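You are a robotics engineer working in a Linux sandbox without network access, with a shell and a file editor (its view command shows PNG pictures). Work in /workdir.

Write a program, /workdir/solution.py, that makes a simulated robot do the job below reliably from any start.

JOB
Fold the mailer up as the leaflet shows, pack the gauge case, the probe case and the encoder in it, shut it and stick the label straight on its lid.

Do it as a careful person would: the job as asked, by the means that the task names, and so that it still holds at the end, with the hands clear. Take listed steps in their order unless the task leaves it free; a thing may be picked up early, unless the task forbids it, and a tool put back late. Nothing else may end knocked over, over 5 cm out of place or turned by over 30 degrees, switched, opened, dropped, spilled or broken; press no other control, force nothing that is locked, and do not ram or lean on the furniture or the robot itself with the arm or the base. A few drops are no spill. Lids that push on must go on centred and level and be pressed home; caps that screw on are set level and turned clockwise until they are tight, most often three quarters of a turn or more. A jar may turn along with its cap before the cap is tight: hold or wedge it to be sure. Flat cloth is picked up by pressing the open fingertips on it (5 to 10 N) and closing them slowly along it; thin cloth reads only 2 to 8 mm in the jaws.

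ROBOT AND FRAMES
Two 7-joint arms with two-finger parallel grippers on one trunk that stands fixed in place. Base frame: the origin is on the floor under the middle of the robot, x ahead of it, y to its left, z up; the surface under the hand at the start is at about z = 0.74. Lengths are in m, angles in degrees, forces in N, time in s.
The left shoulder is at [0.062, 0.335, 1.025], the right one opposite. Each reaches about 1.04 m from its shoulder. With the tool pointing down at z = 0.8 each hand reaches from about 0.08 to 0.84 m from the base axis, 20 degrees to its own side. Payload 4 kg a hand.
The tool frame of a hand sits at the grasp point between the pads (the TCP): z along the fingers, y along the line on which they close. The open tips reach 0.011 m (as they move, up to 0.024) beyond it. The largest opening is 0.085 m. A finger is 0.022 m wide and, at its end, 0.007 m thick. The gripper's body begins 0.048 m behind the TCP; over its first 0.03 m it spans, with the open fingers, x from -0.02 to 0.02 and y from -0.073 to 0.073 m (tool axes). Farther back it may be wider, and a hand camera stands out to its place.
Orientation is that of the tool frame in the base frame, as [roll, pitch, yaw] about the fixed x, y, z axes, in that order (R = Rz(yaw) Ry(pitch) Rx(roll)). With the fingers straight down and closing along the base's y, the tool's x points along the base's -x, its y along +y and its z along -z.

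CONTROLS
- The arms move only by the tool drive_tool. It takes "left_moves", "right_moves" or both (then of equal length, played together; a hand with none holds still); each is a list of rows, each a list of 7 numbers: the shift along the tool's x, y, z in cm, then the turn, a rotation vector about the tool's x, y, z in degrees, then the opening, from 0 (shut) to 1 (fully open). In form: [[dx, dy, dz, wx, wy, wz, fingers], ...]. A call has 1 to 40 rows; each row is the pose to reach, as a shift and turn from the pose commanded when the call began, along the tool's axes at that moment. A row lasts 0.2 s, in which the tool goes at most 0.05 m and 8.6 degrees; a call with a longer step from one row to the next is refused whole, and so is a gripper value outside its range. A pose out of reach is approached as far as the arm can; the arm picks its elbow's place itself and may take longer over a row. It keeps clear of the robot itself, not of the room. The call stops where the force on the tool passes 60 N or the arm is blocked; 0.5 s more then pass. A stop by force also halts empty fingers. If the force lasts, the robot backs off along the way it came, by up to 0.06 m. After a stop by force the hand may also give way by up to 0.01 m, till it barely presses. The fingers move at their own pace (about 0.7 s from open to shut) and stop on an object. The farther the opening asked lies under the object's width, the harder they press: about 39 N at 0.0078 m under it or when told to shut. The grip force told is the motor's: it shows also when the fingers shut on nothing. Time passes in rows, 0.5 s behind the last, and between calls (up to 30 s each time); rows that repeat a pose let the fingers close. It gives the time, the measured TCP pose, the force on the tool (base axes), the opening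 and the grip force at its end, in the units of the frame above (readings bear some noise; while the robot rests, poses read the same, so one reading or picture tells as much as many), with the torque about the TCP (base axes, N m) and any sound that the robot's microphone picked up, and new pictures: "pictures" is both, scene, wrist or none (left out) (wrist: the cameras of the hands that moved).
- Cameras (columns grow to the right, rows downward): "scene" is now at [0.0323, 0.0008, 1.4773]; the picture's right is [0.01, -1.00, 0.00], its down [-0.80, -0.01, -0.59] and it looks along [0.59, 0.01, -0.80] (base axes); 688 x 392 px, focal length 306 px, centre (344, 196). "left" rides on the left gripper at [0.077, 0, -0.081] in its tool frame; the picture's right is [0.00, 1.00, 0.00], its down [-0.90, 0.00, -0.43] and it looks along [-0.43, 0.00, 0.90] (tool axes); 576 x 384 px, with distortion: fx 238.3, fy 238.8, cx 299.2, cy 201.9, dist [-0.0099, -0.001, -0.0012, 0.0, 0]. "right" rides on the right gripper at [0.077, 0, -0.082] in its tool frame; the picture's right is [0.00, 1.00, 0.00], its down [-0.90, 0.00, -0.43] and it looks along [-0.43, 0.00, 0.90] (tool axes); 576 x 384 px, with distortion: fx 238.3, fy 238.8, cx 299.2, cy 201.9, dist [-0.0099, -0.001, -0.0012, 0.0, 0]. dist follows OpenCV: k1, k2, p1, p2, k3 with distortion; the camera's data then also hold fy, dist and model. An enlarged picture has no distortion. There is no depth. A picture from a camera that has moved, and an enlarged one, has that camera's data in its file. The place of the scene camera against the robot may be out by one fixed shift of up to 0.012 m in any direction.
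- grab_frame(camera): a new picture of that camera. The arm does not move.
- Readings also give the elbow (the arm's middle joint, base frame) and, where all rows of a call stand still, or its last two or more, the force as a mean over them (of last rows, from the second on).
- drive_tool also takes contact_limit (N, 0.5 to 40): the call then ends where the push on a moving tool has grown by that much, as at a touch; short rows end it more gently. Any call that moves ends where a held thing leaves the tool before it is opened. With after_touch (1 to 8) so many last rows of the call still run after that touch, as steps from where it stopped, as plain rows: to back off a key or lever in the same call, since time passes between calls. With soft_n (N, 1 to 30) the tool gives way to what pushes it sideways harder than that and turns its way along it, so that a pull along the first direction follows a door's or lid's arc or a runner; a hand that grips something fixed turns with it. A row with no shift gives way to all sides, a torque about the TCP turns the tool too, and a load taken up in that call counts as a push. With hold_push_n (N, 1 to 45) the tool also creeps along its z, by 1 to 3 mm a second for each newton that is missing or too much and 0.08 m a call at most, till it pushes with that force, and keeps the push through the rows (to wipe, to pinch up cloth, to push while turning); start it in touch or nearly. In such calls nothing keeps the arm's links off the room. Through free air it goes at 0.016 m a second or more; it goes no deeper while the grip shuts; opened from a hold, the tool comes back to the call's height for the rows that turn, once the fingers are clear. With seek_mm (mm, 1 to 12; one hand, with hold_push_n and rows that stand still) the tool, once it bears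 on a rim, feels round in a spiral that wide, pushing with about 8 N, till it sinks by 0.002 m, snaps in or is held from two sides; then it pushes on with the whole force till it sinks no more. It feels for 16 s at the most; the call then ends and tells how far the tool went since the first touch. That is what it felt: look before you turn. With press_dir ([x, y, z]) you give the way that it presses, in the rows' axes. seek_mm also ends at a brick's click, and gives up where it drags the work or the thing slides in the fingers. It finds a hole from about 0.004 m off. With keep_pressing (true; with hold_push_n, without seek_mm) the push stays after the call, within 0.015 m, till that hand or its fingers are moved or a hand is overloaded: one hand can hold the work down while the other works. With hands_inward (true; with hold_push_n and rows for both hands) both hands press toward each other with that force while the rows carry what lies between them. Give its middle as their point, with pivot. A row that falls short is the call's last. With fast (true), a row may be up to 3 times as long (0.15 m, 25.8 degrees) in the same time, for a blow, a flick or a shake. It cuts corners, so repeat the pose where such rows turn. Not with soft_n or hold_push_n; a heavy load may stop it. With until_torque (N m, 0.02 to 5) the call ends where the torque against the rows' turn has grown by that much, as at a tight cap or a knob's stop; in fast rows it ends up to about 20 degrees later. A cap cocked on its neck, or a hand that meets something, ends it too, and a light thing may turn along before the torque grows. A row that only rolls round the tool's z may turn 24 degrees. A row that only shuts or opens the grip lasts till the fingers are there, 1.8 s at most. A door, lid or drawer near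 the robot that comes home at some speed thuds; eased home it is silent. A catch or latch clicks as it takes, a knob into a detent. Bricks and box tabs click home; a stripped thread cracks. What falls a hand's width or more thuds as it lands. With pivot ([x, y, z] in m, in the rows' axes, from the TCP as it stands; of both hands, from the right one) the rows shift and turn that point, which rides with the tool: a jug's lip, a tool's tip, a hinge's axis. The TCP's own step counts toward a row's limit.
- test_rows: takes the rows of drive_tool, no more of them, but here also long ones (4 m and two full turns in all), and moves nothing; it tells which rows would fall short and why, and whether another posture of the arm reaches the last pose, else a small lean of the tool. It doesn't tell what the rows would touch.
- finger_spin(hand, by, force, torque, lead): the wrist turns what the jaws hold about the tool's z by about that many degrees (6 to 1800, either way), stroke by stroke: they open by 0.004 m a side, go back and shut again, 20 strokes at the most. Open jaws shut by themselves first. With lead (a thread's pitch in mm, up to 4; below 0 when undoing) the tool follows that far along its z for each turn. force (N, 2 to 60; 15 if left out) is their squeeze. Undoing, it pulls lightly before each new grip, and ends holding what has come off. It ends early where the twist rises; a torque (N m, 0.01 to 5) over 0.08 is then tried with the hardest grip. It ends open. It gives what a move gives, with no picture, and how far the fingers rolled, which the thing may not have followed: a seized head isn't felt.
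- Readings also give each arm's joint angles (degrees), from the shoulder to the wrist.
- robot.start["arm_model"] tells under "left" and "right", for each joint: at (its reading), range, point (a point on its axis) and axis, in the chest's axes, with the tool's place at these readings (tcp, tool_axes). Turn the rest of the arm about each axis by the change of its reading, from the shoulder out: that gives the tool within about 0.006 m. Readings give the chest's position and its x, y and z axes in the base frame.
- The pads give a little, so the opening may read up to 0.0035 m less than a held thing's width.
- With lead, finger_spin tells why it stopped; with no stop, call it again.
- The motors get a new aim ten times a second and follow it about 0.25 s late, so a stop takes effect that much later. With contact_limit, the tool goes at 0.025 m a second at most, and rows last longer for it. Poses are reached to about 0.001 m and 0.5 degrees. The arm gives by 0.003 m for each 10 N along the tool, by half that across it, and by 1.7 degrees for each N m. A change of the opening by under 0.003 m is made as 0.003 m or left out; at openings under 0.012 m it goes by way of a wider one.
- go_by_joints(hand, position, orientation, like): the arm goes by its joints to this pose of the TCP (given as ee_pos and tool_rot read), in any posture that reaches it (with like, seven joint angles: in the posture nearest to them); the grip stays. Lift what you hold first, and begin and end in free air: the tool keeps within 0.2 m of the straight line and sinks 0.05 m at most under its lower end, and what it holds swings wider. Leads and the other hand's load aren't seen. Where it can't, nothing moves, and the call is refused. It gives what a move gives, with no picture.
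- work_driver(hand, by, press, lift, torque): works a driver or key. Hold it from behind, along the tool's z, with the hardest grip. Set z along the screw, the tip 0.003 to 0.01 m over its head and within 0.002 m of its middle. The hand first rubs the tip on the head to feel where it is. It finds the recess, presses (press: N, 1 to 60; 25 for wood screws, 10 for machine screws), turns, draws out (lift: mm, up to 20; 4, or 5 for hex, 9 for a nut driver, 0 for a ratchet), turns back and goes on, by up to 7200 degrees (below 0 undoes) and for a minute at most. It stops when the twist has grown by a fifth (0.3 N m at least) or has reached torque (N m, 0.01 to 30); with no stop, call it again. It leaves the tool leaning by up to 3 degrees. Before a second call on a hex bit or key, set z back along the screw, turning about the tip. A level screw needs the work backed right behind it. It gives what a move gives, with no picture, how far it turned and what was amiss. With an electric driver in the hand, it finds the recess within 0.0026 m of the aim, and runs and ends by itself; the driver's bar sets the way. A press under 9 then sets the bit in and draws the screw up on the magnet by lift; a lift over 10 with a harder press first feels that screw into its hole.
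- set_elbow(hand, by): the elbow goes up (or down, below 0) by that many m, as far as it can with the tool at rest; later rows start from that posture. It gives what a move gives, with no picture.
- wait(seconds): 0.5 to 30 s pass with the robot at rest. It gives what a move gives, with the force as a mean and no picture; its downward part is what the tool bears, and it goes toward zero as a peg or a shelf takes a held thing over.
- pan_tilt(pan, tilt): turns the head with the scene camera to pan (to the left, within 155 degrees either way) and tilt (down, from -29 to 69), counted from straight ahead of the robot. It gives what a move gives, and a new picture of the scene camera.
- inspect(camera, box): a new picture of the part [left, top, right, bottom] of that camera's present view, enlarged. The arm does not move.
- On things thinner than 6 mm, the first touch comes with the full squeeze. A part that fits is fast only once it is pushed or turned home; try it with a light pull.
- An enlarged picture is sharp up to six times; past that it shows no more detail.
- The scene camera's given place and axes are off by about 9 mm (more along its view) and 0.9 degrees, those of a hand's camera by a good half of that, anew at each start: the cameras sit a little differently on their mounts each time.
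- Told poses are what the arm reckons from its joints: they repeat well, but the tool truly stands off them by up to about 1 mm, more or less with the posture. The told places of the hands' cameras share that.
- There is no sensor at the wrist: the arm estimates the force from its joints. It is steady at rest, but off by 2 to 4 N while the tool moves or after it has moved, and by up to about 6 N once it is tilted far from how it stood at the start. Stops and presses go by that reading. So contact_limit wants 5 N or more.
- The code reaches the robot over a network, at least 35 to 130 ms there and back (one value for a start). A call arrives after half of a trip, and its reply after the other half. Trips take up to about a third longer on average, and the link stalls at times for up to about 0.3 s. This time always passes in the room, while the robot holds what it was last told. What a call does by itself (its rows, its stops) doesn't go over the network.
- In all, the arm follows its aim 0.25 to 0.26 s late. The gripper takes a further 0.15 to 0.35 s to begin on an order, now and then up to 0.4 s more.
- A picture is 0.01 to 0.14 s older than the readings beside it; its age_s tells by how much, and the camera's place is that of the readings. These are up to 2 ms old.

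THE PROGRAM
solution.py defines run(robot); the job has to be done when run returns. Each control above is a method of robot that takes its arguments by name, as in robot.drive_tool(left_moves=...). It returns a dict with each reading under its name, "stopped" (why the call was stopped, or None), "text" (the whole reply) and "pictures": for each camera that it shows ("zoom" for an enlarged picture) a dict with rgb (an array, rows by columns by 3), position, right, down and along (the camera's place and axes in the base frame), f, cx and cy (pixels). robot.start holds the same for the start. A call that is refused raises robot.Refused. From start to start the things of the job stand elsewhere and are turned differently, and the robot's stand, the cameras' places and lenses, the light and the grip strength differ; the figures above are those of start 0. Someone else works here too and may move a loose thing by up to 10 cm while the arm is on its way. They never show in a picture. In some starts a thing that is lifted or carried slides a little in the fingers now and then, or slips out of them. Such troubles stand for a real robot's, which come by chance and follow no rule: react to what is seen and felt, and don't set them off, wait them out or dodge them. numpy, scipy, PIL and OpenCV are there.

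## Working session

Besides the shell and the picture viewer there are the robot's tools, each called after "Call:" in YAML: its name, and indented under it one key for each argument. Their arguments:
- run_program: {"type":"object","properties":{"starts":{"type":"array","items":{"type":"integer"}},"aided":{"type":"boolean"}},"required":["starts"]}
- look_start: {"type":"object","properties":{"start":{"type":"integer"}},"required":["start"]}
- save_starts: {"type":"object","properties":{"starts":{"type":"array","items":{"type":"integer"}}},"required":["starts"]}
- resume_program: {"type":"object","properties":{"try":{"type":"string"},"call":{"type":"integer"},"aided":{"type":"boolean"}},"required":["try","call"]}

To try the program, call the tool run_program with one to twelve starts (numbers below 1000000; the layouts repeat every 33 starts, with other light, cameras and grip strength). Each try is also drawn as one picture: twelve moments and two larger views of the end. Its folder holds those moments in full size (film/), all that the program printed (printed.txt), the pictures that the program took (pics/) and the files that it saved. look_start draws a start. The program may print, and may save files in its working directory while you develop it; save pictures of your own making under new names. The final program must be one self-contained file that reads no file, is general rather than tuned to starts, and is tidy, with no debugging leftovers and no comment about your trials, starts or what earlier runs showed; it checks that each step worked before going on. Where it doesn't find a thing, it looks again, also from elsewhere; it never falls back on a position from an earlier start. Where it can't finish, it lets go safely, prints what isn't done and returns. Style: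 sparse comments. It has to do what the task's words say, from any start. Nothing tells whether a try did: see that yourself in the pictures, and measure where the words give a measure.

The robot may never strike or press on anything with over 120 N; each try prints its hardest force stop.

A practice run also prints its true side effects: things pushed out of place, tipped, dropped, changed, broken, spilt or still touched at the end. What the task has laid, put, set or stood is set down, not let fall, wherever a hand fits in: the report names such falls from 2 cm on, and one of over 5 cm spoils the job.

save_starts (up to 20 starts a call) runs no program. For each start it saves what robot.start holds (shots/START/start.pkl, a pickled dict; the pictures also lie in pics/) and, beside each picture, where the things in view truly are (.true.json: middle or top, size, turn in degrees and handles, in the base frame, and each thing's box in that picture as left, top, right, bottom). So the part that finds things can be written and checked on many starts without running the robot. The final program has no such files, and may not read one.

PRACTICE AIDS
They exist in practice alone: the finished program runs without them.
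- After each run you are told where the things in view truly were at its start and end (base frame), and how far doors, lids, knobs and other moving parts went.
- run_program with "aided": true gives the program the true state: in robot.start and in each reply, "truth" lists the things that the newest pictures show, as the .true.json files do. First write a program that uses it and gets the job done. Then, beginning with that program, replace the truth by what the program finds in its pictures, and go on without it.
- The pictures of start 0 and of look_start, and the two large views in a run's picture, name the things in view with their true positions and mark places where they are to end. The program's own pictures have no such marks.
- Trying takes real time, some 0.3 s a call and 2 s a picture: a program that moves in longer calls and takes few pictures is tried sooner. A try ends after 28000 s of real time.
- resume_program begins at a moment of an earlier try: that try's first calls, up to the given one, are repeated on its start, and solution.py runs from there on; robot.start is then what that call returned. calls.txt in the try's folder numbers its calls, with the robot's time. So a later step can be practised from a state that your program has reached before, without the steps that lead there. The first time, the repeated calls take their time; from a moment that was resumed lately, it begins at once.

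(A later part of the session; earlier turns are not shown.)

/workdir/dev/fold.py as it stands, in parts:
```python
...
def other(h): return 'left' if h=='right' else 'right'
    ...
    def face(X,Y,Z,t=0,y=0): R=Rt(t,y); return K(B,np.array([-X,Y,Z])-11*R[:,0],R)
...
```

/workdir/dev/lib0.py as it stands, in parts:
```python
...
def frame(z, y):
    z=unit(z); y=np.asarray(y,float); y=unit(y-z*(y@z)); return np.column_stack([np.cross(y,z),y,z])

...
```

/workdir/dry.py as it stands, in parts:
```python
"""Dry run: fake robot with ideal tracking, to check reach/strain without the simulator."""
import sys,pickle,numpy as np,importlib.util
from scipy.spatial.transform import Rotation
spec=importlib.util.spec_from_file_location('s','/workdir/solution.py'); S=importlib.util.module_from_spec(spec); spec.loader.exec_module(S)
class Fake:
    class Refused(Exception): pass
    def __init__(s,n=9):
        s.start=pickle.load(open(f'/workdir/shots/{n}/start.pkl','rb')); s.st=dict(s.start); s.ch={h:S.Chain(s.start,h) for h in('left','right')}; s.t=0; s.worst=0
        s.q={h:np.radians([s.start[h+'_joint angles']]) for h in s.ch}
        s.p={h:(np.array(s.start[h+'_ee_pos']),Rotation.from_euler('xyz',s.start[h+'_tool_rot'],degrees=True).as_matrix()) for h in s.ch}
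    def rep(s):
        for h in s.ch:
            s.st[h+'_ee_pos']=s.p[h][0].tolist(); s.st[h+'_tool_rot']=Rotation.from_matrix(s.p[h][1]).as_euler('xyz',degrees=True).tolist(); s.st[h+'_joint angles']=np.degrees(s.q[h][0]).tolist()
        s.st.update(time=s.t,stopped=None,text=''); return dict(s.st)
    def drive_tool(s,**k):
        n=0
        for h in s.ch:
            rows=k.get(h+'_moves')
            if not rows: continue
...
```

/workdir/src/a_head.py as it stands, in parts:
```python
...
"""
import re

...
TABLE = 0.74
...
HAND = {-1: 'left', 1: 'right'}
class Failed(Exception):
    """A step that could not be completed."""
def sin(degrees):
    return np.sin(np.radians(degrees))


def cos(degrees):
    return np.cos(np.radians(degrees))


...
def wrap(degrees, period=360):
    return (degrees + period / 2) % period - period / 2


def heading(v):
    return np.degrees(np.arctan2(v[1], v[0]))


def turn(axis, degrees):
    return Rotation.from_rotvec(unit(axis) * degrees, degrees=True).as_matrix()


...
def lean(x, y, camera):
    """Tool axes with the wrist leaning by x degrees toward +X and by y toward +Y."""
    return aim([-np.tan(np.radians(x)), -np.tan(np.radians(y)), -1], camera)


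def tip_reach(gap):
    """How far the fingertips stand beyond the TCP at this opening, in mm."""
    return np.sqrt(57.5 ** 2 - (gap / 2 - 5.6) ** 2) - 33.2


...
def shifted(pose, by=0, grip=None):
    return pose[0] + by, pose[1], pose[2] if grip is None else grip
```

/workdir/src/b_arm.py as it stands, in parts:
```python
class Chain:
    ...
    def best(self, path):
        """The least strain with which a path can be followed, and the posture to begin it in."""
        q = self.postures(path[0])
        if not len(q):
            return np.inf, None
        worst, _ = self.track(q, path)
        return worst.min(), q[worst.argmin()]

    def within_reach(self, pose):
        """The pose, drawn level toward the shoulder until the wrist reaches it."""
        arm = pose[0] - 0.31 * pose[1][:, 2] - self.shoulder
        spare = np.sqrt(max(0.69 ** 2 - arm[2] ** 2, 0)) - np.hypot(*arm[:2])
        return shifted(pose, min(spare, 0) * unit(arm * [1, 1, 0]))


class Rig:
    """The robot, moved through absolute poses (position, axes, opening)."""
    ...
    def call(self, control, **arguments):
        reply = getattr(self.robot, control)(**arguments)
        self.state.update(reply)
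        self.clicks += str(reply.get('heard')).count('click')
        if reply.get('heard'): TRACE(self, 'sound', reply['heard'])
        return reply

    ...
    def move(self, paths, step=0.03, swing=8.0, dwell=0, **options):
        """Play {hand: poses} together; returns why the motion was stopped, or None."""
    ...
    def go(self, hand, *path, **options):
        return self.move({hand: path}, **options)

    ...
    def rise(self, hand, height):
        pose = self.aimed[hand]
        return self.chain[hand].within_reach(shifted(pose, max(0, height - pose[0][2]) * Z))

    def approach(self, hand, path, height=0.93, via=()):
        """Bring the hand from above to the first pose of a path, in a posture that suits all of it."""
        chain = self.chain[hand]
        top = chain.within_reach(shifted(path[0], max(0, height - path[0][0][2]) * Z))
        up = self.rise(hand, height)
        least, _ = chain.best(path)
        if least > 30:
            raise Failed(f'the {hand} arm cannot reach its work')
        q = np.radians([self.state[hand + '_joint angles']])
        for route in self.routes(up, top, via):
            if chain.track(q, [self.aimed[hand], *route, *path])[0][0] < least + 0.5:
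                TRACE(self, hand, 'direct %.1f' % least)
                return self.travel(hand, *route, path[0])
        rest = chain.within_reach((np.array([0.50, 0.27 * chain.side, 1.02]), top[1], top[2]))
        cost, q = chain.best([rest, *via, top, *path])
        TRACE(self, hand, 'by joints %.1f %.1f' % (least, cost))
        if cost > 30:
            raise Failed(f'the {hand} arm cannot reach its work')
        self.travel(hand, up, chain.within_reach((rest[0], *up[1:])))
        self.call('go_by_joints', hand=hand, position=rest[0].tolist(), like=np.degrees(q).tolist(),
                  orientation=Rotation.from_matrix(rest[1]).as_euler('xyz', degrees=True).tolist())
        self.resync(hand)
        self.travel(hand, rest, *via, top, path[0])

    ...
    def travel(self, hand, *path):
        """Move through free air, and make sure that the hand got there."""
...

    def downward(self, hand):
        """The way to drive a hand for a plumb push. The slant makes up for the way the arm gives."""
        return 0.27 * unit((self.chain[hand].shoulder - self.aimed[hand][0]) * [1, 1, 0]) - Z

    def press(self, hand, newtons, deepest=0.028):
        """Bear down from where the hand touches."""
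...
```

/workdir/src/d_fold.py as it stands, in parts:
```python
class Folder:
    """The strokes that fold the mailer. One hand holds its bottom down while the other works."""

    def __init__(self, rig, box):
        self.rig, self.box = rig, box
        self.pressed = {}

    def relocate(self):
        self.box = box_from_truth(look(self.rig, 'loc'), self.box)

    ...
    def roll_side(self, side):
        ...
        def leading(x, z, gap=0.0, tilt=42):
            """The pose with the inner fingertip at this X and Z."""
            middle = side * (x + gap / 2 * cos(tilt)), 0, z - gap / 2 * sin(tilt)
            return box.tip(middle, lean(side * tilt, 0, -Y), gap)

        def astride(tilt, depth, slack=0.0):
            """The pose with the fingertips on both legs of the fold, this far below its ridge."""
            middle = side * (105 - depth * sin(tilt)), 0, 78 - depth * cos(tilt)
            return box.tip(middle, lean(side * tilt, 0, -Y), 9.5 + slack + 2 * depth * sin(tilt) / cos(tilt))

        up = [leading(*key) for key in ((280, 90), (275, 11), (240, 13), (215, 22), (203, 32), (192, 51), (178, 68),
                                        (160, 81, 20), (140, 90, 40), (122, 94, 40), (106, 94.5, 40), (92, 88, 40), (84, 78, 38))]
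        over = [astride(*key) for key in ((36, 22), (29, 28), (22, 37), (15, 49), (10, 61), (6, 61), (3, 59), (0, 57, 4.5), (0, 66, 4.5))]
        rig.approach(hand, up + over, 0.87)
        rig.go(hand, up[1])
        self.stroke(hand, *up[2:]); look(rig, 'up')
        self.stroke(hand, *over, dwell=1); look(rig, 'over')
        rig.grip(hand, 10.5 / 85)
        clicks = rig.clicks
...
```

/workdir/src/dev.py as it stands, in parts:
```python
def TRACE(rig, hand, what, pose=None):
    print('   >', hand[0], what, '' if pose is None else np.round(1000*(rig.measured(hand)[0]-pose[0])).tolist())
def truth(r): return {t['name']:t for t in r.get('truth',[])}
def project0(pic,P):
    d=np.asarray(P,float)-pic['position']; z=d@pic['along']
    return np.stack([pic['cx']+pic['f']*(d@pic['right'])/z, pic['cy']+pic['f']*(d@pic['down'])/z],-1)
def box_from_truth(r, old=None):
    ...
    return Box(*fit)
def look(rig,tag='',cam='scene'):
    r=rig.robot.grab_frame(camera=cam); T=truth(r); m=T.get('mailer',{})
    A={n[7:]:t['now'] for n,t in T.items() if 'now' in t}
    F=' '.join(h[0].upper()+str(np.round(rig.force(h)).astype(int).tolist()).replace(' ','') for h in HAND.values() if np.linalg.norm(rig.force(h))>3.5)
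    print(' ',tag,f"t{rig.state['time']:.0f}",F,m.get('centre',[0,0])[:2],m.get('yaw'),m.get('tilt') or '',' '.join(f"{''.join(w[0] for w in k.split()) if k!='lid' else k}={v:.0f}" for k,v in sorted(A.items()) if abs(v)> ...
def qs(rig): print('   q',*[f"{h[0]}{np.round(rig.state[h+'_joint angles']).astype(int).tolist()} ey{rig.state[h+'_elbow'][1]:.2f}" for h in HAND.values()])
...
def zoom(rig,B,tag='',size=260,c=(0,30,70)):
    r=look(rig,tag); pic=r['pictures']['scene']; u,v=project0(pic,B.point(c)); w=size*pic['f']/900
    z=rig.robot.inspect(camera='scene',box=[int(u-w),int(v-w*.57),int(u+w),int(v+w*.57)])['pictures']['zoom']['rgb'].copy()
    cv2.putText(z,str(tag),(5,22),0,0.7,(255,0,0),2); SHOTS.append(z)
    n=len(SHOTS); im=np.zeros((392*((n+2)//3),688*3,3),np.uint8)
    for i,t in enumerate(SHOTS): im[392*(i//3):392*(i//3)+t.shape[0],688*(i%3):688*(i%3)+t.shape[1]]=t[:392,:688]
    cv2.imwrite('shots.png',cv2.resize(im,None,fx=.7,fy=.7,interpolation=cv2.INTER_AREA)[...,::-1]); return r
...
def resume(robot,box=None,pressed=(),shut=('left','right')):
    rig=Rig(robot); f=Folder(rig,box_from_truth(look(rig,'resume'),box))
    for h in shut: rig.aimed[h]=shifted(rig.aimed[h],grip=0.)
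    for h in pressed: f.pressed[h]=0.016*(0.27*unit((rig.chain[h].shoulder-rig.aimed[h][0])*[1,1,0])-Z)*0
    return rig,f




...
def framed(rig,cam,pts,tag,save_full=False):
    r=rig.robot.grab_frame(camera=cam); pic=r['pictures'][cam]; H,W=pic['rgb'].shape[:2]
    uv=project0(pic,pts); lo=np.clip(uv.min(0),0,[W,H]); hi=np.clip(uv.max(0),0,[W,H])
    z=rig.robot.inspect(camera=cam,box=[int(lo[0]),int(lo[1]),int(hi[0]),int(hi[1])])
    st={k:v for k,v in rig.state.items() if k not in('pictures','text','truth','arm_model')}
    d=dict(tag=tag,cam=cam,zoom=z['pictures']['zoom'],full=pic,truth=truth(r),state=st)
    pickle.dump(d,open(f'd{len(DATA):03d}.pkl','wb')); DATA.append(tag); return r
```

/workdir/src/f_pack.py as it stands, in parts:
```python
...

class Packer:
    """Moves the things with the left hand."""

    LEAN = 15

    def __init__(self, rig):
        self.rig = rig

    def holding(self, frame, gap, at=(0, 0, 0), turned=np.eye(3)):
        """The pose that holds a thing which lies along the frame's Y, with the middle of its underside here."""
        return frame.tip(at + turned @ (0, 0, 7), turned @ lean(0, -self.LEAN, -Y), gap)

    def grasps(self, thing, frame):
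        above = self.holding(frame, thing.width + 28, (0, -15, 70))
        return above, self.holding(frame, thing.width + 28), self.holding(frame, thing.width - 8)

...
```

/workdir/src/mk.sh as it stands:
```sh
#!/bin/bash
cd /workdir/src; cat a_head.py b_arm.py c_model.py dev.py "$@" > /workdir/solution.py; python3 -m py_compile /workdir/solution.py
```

```bash
cd /workdir; cat > src/c_model.py <<'E'


class Panel:
    """A flap of the mailer: a point on its crease, and unit vectors outward, along the crease and to its inner face."""

    def __init__(self, origin, out, side, normal):
        self.origin, self.out, self.side, self.normal = origin, out, side, normal

    def at(self, out, side=0.0, normal=0.0):
        return self.origin + out * self.out + side * self.side + normal * self.normal

    def next(self, length, fold):
        return Panel(self.at(length), self.out * cos(fold) + self.normal * sin(fold), self.side,
                     self.normal * cos(fold) - self.out * sin(fold))

    def beside(self, width, fold):
        return Panel(self.origin, self.side, self.out, self.normal).next(width, fold)

    def behind(self, out, side, axes):
        """Where the shut fingertips are when they touch the outer face there."""
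        return self.at(out, side, -1.5 - np.abs(self.normal @ axes[:, :2]) @ [11, 7.5])

    def slab(self, shape):
        """The corners of the panel's two faces."""
        shape = np.array(shape, float)
        return np.array([self.at(shape[:, :1], shape[:, 1:], face) for face in (-1.5, 1.5)])


def wall(end, fold, side=1):
    """The front (-1) or back (1) wall."""
    return Panel(1.5 * Z, end * Y, side * X, Z).next(66.4, fold)


def ear(end, side, wall_fold, fold):
    return wall(end, wall_fold, side).beside(104.9, fold)


def lid(fold, side=1, wall_fold=90):
    return wall(1, wall_fold, side).next(75, fold)


def side_wall(side, fold):
    return Panel(1.5 * Z, side * X, Y, Z).next(108.4, fold)


def mirrored(*half):
    return [*half, *((out, -side) for out, side in half[::-1])]


def rectangle(length, width):
    return mirrored((-length / 2, width / 2), (length / 2, width / 2))


def slabs(folds):
    """The mailer's panels, for the angles of its creases in degrees."""
    top = lid(folds['lid'], 1, folds['back'])
    found = [Panel(1.5 * Z, Y, X, Z).slab(rectangle(132.8, 216.8)),
             wall(-1, folds['front']).slab([(65, 0), *mirrored((68, -7), (75, -10.5), (75, -104.9), (0, -104.9))]),
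             wall(1, folds['back']).slab(mirrored((0, 104.9), (75, 104.9))),
             top.slab(mirrored((0, 97), (129.8, 97))),
             top.next(129.8, folds['tuck']).slab(mirrored((0, 90.3), (47, 90.3), (61, 84), (68, 70)))]
    for side, name in HAND.items():
        outer = side_wall(side, folds[name + ' outer'])
        ridge = outer.next(75, folds[name + ' ridge'])
        found += [outer.slab(mirrored((0, 67.5), (75, 67.5))),
                  ridge.slab(mirrored((0, 63.6), (6.7, 63.6))),
                  ridge.next(6.7, folds[name + ' inner']).slab(mirrored((0, 63.6), (71.2, 61))),
                  lid(folds['lid'], side, folds['back']).beside(97, folds[name + ' wing']).slab(
                      [(0, 1.5), (21.2, 8.8), (31.2, 15.8), (48.8, 35.1), (63, 56.6), (63, 101), (0, 122.6)])]
        found += [ear(end, side, folds[place], folds[f'{name} {place} ear']).slab(
            [(0, 2), (56, 2), (60.6, 7), (60.6, 56.5), (37.5, 69.7), (0, 73)]) for end, place in ((-1, 'front'), (1, 'back'))]
    return found


class Frame:
    """A place and heading on the table, with its own axes in millimetres."""

    def __init__(self, x, y, yaw):
        self.origin, self.yaw, self.axes = np.array([x, y, TABLE]), yaw, turn(Z, yaw)

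    def point(self, local):
        local = np.asarray(local, float)
        return self.origin + local @ self.axes.T[:local.shape[-1]] / 1000

    def local(self, point):
        return 1000 * (np.asarray(point) - self.origin) @ self.axes

    def tip(self, local, axes, gap=0.0):
        """The tool pose that has the point between the fingertips there."""
        return self.point(local - tip_reach(gap) * axes[:, 2]), self.axes @ axes, gap / 85

    def toward(self, other, part):
        return Frame(*(self.origin + part * (other.origin - self.origin))[:2], self.yaw + part * wrap(other.yaw - self.yaw))

    def near(self, other, millimetres, degrees, period=360):
        return np.linalg.norm(self.local(other.origin)) < millimetres and abs(wrap(other.yaw - self.yaw, period)) < degrees


class Thing:
    """One of the three things to pack: its size, and its place and tilt in the mailer."""

    HEIGHT = 17.0

    def __init__(self, name, length, width, slot, tilt):
        self.name, self.length, self.width, self.slot, self.tilt = name, length, width, slot, tilt

    def outline(self, place, margin=0):
        return place.point(rectangle(self.length + 2 * margin, self.width + 2 * margin))


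THINGS = (Thing('gauge case', 90, 50, -58, 20), Thing('probe case', 100, 36, 66, -20), Thing('encoder', 60, 40, 7, 0))
FLAT = [slab[1] for slab in slabs(defaultdict(float))]
E
sed -i 's/\bBox(/Frame(/g' src/*.py; sed -i 's/S\.Box(/S.Frame(/g' dry.py
sed -i 's/^import re$/import re\nfrom collections import defaultdict/' src/a_head.py
python3 - <<'E'
s=open('/workdir/src/f_pack.py').read(); s='\n\n'+s[s.index('class Packer'):]; open('/workdir/src/f_pack.py','w').write(s)
E
cat > src/cc_arrange.py <<'E'


class Arranger:
    """Slides things out of the way, and the flat blank to where both hands can work on it."""

    CELL, CORNER, SHAPE = 0.005, np.array([0.25, -0.60]), (140, 260)
    ROOM_LEFT = [(0, -150), (-315, -150), (-315, 50), (-270, 80), (-270, 280), (-120, 355), (0, 355)]
    ROOM_RIGHT = [(0, -110), (360, -110), (360, 65), (325, 65), (325, 160), (200, 160), (200, 280), (0, 280)]
    FEEDER = [(-60, -50), (60, -50), (60, 92), (-60, 92)]

    def __init__(self, rig, eyes, edge):
        self.rig, self.eyes, self.edge = rig, eyes, edge
        self.cells = self.CORNER + self.CELL * np.moveaxis(np.indices(self.SHAPE), 0, -1)

    def cover(self, outlines):
        mask = np.zeros(self.SHAPE, np.uint8)
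        for outline in outlines:
            cv2.fillPoly(mask, [np.round((outline[:, :2] - self.CORNER)[:, ::-1] / self.CELL).astype(np.int32)], 1)
        return mask

    def barred(self, outlines, thing, place, margin):
        """Where the thing's middle cannot be without coming this near to the outlines."""
        shape = thing.outline(Frame(*self.cells[20, 20], place.yaw), margin)
        return cv2.dilate(self.cover(outlines), self.cover([shape])[:41, :41]) > 0

    def workplace(self, label):
        """The blank's place: clear of the feeder, with its front wall over the table's edge."""
        feeder = self.cover([label.point(self.FEEDER)])
        places = [Frame(min(self.edge + 0.115, 0.52), y, -90) for y in np.arange(0.035, 0.081, 0.005)]
        return min(places, key=lambda place: (self.cover([place.point(self.ROOM_RIGHT)]) & feeder).sum())

    def way_out(self, thing, places, solid, needed):
        """The cost and the course of a slide to a place that is within easy reach and outside the needed room."""
        place = places[thing]
        others = [other.outline(places[other]) for other in places if other is not thing]
        x, y = self.cells[..., 0], self.cells[..., 1]
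        off = (x < self.edge + 0.045) | (x > max(0.78, place.origin[0] + 0.01)) | (y > max(0.42, place.origin[1] + 0.005))
        price = 1.0 + 10 * self.barred(solid + others, thing, place, 14) + 300 * (self.barred(solid + others, thing, place, 2) | off)
        taken = self.barred(solid + needed, thing, place, 10) | self.barred(others, thing, place, 12) | off | (x > 0.76) | (y < 0.1)
        cost = np.where(taken, 1e9, 30.0 * self.barred(others, thing, place, 35))
        cross = cv2.getStructuringElement(cv2.MORPH_CROSS, (3, 3))
        for _ in range(120):
            cost = np.minimum(cost, np.minimum(cv2.erode(cost, cross) + price, cv2.erode(cost, None) + 1.41 * price))
        course = [tuple(np.round((place.origin[:2] - self.CORNER) / self.CELL).astype(int))]
        while True:
            row, column = course[-1]
            lowest = min(((row + i, column + j) for i in (0, -1, 1) for j in (0, -1, 1)), key=lambda cell: cost[cell])
            if lowest == course[-1]:
                return cost[course[0]], [place.origin[:2], *(self.cells[cell] for cell in course[:0:-3][::-1])]
            course.append(lowest)

    def slide(self, course):
        """Move a thing along the table with a fingertip on its top."""
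        rig, chain = self.rig, self.rig.chain['left']
        yaw = heading(course[0] - chain.shoulder[:2]) - 90
        for tilt in (15, 25, 35, 45):
            path = [Frame(*spot, yaw).tip((0, 0, Thing.HEIGHT + 4 * sin(tilt)), lean(0, -tilt, X)) for spot in course]
            above = shifted(path[0], -0.05 * path[0][1][:, 2])
            if chain.best([above, *path])[0] < 2:
                break
        rig.approach('left', [above, *path], 0.88)
        rig.go('left', path[0], step=0.015)
        depth = rig.press('left', 9, 0.007)
        rig.go('left', *(shifted(pose, depth) for pose in path), dwell=1)
        rig.go('left', shifted(path[-1], 0.004 * Z), chain.within_reach(shifted(path[-1], 0.06 * Z)), step=0.015)

    def clear(self, box, goal):
        """Slide one thing out of the blank's way; returns whether there was one."""
        places = self.eyes.things(THINGS)
        solid = [box.point(panel) for panel in FLAT]
        needed = [goal.point(self.ROOM_LEFT), *(box.toward(goal, part).point(panel) for panel in FLAT for part in np.linspace(0, 1, 13))]
        room = self.cover(needed)
        ways = [self.way_out(thing, places, solid, needed) for thing in THINGS if (room & self.cover([thing.outline(places[thing])])).any()]
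        if ways:
            free = [way for way in ways if way[0] < 600] or [min(ways, key=lambda way: way[0])]
            TRACE(self.rig, 'left', [(round(c), np.round(w[0], 3).tolist(), np.round(w[-1], 3).tolist()) for c, w in ways])
            self.slide(max(free, key=lambda way: way[1][-1][1])[1])
        return bool(ways)

    def drag(self, box, goal):
        """Slide the blank toward its goal under a fingertip of each hand."""
        rig, swing = self.rig, wrap(goal.yaw - box.yaw)
        part = 1 / np.ceil(abs(swing) / 70 + 1e-6)
        frames = [Frame(*box.toward(goal, t).point((0, 30))[:2], (t - part / 2) * swing - 90) for t in np.linspace(0, part, 9)]
        paths = {hand: [frame.tip((75 * side, 0, 6), lean(20 * side, -10, Y)) for frame in frames] for side, hand in HAND.items()}
        for hand, path in paths.items():
            rig.approach(hand, [shifted(path[0], 0.04 * Z), *path], 0.88)
        rig.move({hand: path[:1] for hand, path in paths.items()}, step=0.015)
        depth = {hand: rig.press(hand, 11, 0.010) for hand in paths}
        rig.move({hand: [shifted(pose, depth[hand]) for pose in path] for hand, path in paths.items()}, step=0.015, swing=4, dwell=2)
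        rig.move({hand: [shifted(path[-1], lift * Z) for lift in (0.004, 0.05)] for hand, path in paths.items()}, step=0.012)

    def prepare(self):
        """Returns the blank's place once it is ready for folding."""
        for _ in range(14):
            self.rig.stand_clear()
            box, goal = self.eyes.blank(), self.workplace(self.eyes.label())
            TRACE(self.rig, 'box', (np.round(box.origin[:2], 3), round(box.yaw, 1), np.round(goal.origin[:2], 3)))
            if self.clear(box, goal):
                continue
            if box.near(goal, 8, 2.5):
                return box
            self.drag(box, goal)
        raise Failed('the blank could not be brought into place')
E
python3 - <<'E'
s=open('/workdir/src/b_arm.py').read()
s=s.replace('''    def downward(self, hand):''','''    def stand_clear(self, *hands):
        """Take hands up and aside, out of the scene camera's view."""
        for hand in hands or HAND.values():
            chain, now = self.chain[hand], self.aimed[hand]
            place = np.array([0.42, 0.36 * chain.side, 1.10])
            if np.linalg.norm(now[0] - place) > 0.01:
                q = np.radians([self.state[hand + '_joint angles']])
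                poses = [(place, lean(0, 0, turn(Z, heading(now[1][:, 0]) + twist) @ X), now[2]) for twist in (0, -30, 30, -60, 60)]
                up = self.rise(hand, 0.95)
                self.travel(hand, up, min(poses, key=lambda pose: round(chain.track(q, [now, up, pose])[0][0])))

    def downward(self, hand):''')
open('/workdir/src/b_arm.py','w').write(s)
s=open('/workdir/src/d_fold.py').read()
s=s.replace("up = [leading(*key) for key in ((280, 90), (275, 11), (240, 13),","up = [leading(*key) for key in ((275, 90, 0, 18), (275, 12, 0, 18), (240, 13),")
s=s.replace("    def __init__(self, rig, box):\n        self.rig, self.box = rig, box","    def __init__(self, rig, eyes, box):\n        self.rig, self.eyes, self.box = rig, eyes, box")
s=s.replace("self.box = box_from_truth(look(self.rig, 'loc'), self.box)","self.box = self.eyes.track(self.box)")
s='\n\n'+s.lstrip('\n')
open('/workdir/src/d_fold.py','w').write(s)
s=open('/workdir/src/dev.py').read()
s=s.replace("f=Folder(rig,box_from_truth","f=Folder(rig,TruthEyes(rig),box_from_truth")
s=s.replace("def look(rig,tag='',cam='scene'):\n    r=rig.robot.grab_frame(camera=cam);","def look(rig,tag='',cam='scene',r=None):\n    r=r or rig.robot.grab_frame(camera=cam);")
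s+='''
import sys
class TruthEyes:
    def __init__(s,rig): s.rig=rig; s.r=None; s.T={}
    def blank(s):
        s.r=framed(s.rig,'scene',[(x,y,.74) for x in (.3,.92) for y in (-.55,.6)],'all'); s.T.update(truth(s.r)); return box_from_truth(s.r)
    def label(s): t=s.T['label']; return Frame(*t['centre'][:2],t['yaw'])
    def things(s,things): return {k:Frame(*s.T[k.name]['centre'][:2],s.T[k.name]['yaw']) for k in things}
    def track(s,box):
        tag=sys._getframe(2).f_code.co_name
        r=framed(s.rig,'scene',box.point([(-290,-150,0),(290,-150,0),(-200,340,90),(200,340,90),(0,70,290)]),tag); look(s.rig,tag,r=r); s.T.update(truth(r))
        return box_from_truth(r,box)
    def edge(s):
        pic=s.r['pictures']['scene']; xs=np.arange(.55,0.2,-.002); ys=np.arange(.35,-.3,-.004)
        P=np.stack(np.broadcast_arrays(xs[:,None],ys[None],.74),-1); uv=project0(pic,P).astype('f4')
        g=np.median(cv2.remap(pic['rgb'],uv[...,0],uv[...,1],cv2.INTER_LINEAR).mean(2),1); return xs[np.argmin(g[3:]-g[:-3])+1]
'''
open('/workdir/src/dev.py','w').write(s)
s=open('/workdir/dry.py').read().replace("S.Folder(rig,S.Frame","S.Folder(rig,None,S.Frame"); open('/workdir/dry.py','w').write(s)
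E
cat > src/t1.py <<'E'

def run(robot):
    rig=Rig(robot); eyes=TruthEyes(rig)
    rig.call('pan_tilt',pan=0,tilt=50)
    if rig.state['left_elbow'][1]>.39: rig.call('set_elbow',hand='left',by=.2); qs(rig)
    rig.stand_clear(); qs(rig)
    eyes.blank(); a=Arranger(rig,eyes,eyes.edge()); box=a.prepare(); zoom(rig,box,'ready',420)
E
sed -i 's/c_model.py dev.py/c_model.py dev.py cc_arrange.py/' src/mk.sh; src/mk.sh d_fold.py e_label.py f_pack.py t1.py
cat > /tmp/ar.py <<'E'
import sys,io,contextlib,json,cv2,time; sys.path.insert(0,'/workdir')
from dry import *
edges=[.366,.362,.38,.324,.33,.424,.456,.386,.33,.41,.384,.332,.432,.306,.436,.326,.346,.32,.426,.366]
ims=[]
for n in range(20):
    r=Fake(n); rig=S.Rig(r); T={}
    for c in('left','right','scene'): T.update({t['name']:t for t in json.load(open(f'/workdir/shots/{n}/pics/000_{c}.true.json'))['things']})
    S.Rig.press=lambda s,h,n,deepest=0:np.zeros(3)
    F=lambda k:S.Frame(*T[k]['centre'][:2],T[k]['yaw'])
    class E:
        box=F('mailer'); pl={k:F(k.name) for k in S.THINGS if k.name in T}
        def blank(s): return s.box
        def label(s): return F('label')
        def things(s,t): return s.pl
    e=E(); a=S.Arranger(rig,e,edges[n]); im=np.full((280,400,3),255,np.uint8); px=lambda P:np.int32(np.c_[(.62-np.array(P)[:,1])/.003,(1.02-np.array(P)[:,0])/.003])
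    goal=a.workplace(F('label'))
    for t in np.linspace(0,1,9):
        for p in S.FLAT: cv2.fillPoly(im,[px(e.box.toward(goal,t).point(p))],(225,235,245))
    for p in S.FLAT: cv2.fillPoly(im,[px(e.box.point(p))],(150,190,220))
    for p in S.FLAT: cv2.polylines(im,[px(goal.point(p))],True,(0,120,0))
    for p in (a.ROOM_LEFT,a.ROOM_RIGHT): cv2.polylines(im,[px(goal.point(p))],True,(0,0,255))
    cv2.fillPoly(im,[px(F('label').point(a.FEEDER))],(90,40,40)); 
    for x in (edges[n],edges[n]+.55): cv2.polylines(im,[px([(x,-.6),(x,.6)])],False,0)
    for k,p in e.pl.items(): cv2.fillPoly(im,[px(k.outline(p))],(160,160,160))
    sl,dr=a.slide,a.drag
    def slide(c):
        sl(c); k=min(e.pl,key=lambda k:np.linalg.norm(e.pl[k].origin[:2]-c[0])); e.pl[k]=S.Frame(*c[-1],e.pl[k].yaw); cv2.polylines(im,[px(c)],False,(255,0,0),2); cv2.polylines(im,[px(k.outline(e.pl[k]))],True,(255,0,0))
    def drag(b,g): dr(b,g); e.box=b.toward(g,1/np.ceil(abs(S.wrap(g.yaw-b.yaw))/70+1e-6))
    a.slide,a.drag=slide,drag; b=io.StringIO(); t=time.time()
    with contextlib.redirect_stdout(b):
        try: a.prepare(); er=''
        except S.Failed as ex: er=str(ex)
    L=b.getvalue().splitlines()
    print(n,er,round(goal.origin[1],3),sum('!' in l for l in L),round(time.time()-t,1),round(r.t),' '.join(l.split()[1]+('J' if 'joints' in l else '')+l.split()[-1] for l in L if 'direct' in l or 'by joints' in l),[l[7:].split(',')[0] for l in L if '> l [' in l])
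    cv2.putText(im,str(n),(5,20),0,.7,0,2); ims.append(im)
cv2.imwrite('/workdir/pics/ar.png',np.vstack([np.hstack(ims[i*5:i*5+5]) for i in range(4)]))
E
python3 /tmp/ar.py
```

```text
0  0.035 0 1.3 65 lJ0.7 lJ0.2 rJ0.2 ['[(40']
1  0.035 0 1.1 66 lJ0.1 l0.0 l0.1 rJ0.2 ['[(5', '[(43']
2  0.035 0 1.2 59 l0.0 lJ0.1 rJ0.1 ['[(31']
3  0.035 0 2.3 100 lJ0.5 lJ0.1 l0.0 lJ0.7 rJ0.2 ['[(12', '[(47', '[(47']
4 the left arm cannot reach its work 0.035 0 0.4 4  ['[(20094']
5  0.05 0 0.7 25 l0.0 r0.1 []
6  0.05 0 1.7 67 lJ0.2 l0.0 lJ0.2 r0.0 ['[(26', '[(40']
7  0.035 0 2.1 71 lJ0.6 l0.0 l0.0 l0.2 r0.1 ['[(11', '[(11', '[(42']
8  0.035 0 1.2 46 lJ0.6 rJ0.1 []
9  0.035 0 1.8 71 l0.0 lJ0.6 lJ0.0 r0.0 ['[(19', '[(249']
10  0.055 0 1.2 64 lJ0.2 lJ0.1 rJ0.2 ['[(17']
11  0.035 0 1.6 84 lJ0.9 lJ0.0 lJ0.1 rJ0.2 ['[(6', '[(10']
12  0.035 0 0.9 45 lJ0.0 l0.1 r0.0 ['[(24']
13  0.035 2 0.9 64 lJ0.0 lJ0.3 rJ0.2 ['[(11']
14  0.035 0 1.5 92 l0.1 lJ0.1 lJ0.3 lJ0.3 r0.0 ['[(25', '[(25', '[(100']
15  0.035 0 1.9 88 lJ0.4 lJ0.0 lJ1.0 rJ0.2 ['[(19', '[(39']
16  0.05 0 2.1 101 lJ0.4 lJ0.1 l0.0 lJ0.9 rJ0.2 ['[(7', '[(8', '[(43']
17  0.035 3 2.6 120 lJ0.1 lJ0.5 lJ0.8 rJ0.2 lJ1.8 r0.2 ['[(15', '[(28']
18  0.035 0 1.8 69 lJ0.1 l0.0 lJ0.1 r0.1 ['[(11', '[(34']
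19  0.045 8 1.4 58 lJ0.0 lJ0.3 r0.1 ['[(22']
```

View /workdir/pics/ar.png

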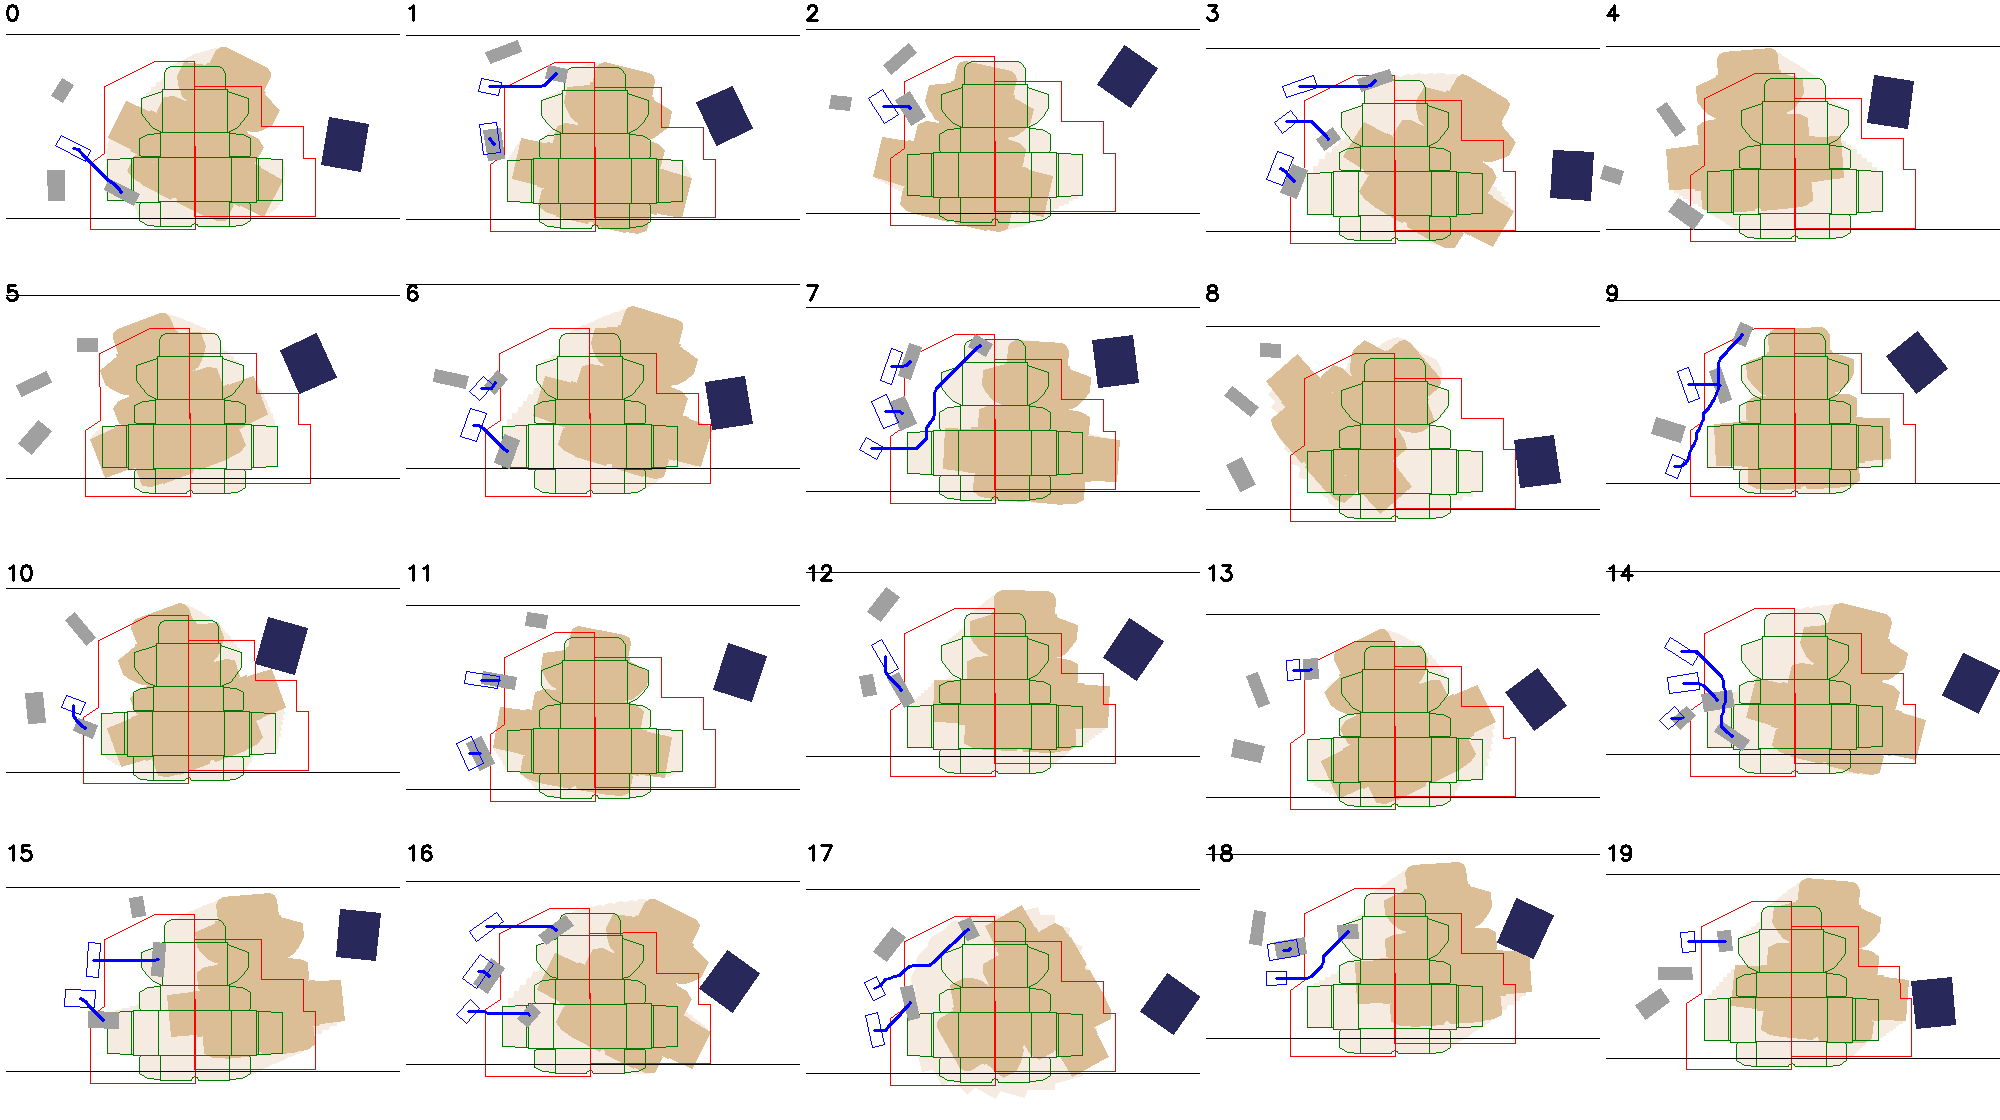

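```bash
cd /workdir; python3 - <<'E'
from dry import *
r=Fake(9); rig=S.Rig(r); ch=rig.chain['left']; P=S.Packer(rig); th=S.THINGS[0]
for bx in (.43,.52):
  box=S.Frame(bx,.04,-90)
  at=lambda x,y,z,pitch=0,tilt=0:P.holding(box,50,(x,y,z),S.turn(S.Y,tilt)@S.turn(S.X,pitch))
  stow=[at(-200,-52,115,12),at(0,-52,115,12),at(0,0,72,12),at(-58,4,12,0,20),at(66,4,12,0,-20)]
  print('box',bx,'stow alone',round(ch.best(stow)[0],1))
  for x,y in ((.42,.38),(.55,.38),(.65,.36),(.75,.36),(.80,.36),(.6,.55),(.75,.5)):
    row=[]
    for cam in range(120,420,20):   # heading of camera side
        fr=S.Frame(x,y,cam+90); g=P.grasps(th,fr); mid=[]
        tw=180-cam
        for t in (.25,.5,.75,1): 
            o=fr.toward(S.Frame(*box.point((-260,-52))[:2],0),t).origin; mid.append(P.holding(S.Frame(*o[:2],cam+90+tw*t),50,(0,0,30)))
        c=ch.best([g[0],g[1],*mid,*stow])[0]; row.append('%4.1f'%c if c<30 else '  --')
    print(x,y,*row)
print(' '*9,*['%4d'%c for c in range(120,420,20)])
E
```

```text
box 0.43 stow alone inf
0.42 0.38  3.0  2.7  3.9  3.1  2.5  2.3  2.4  2.4  2.3  2.3  2.3  2.3  2.3  2.4  2.3
0.55 0.38  2.6  2.6  2.7  2.8  2.5  2.3  2.3  2.3  2.3  2.3  2.3  2.3  2.3  2.3  2.3
0.65 0.36  2.7  2.7  2.7  3.2  2.5  2.3  2.3  2.3  2.4  2.3  2.3  2.3  2.3  2.4  2.4
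0.75 0.36  2.7  2.7  3.6  3.2  2.5  2.4  2.3  2.3  2.3   --   --   --   --   --   --
0.8 0.36  3.1  2.7  3.4  3.2  2.5  2.4  2.3  2.3   --   --   --   --   --   --   --
0.6 0.55  4.2  2.6  2.8  2.8  3.2  3.3  3.1  3.3  2.9  2.6  2.6  2.9  3.2  4.5  3.7
0.75 0.5  2.7  2.7  2.7  3.1  3.2  3.4  2.6  2.5  2.3   --   --   --   --   --   --
box 0.52 stow alone 0.4
0.42 0.38 16.0  9.9  3.7  2.0  1.3  0.5  0.4  0.4  0.4  0.4  0.5  0.4  0.5  0.5  0.4
0.55 0.38 15.6 10.0  5.5  2.1  1.0  0.4  0.4  0.4  0.5  0.5  0.4  0.4  0.4  0.4  0.4
0.65 0.36 10.5  8.1  5.0  1.8  0.9  0.5  0.5  0.5  0.4  0.5  0.4  0.4  0.4  0.4  0.4
0.75 0.36  7.5  6.1  3.8  2.1  0.8  0.5  0.6  0.4  0.4   --   --   --   --   --   --
0.8 0.36  6.6  4.6  3.3  1.7  1.0  0.5  0.6  1.1   --   --   --   --   --   --   --
0.6 0.55 20.5 18.1 16.5 11.3  6.1  3.1  1.7  1.1  0.9  0.9  0.8  1.1  1.1  1.3  1.5
0.75 0.5 13.6 12.1  9.6  6.7  3.8  1.7  1.0  0.6  0.5   --   --   --   --   --   --
           120  140  160  180  200  220  240  260  280  300  320  340  360  380  400
```

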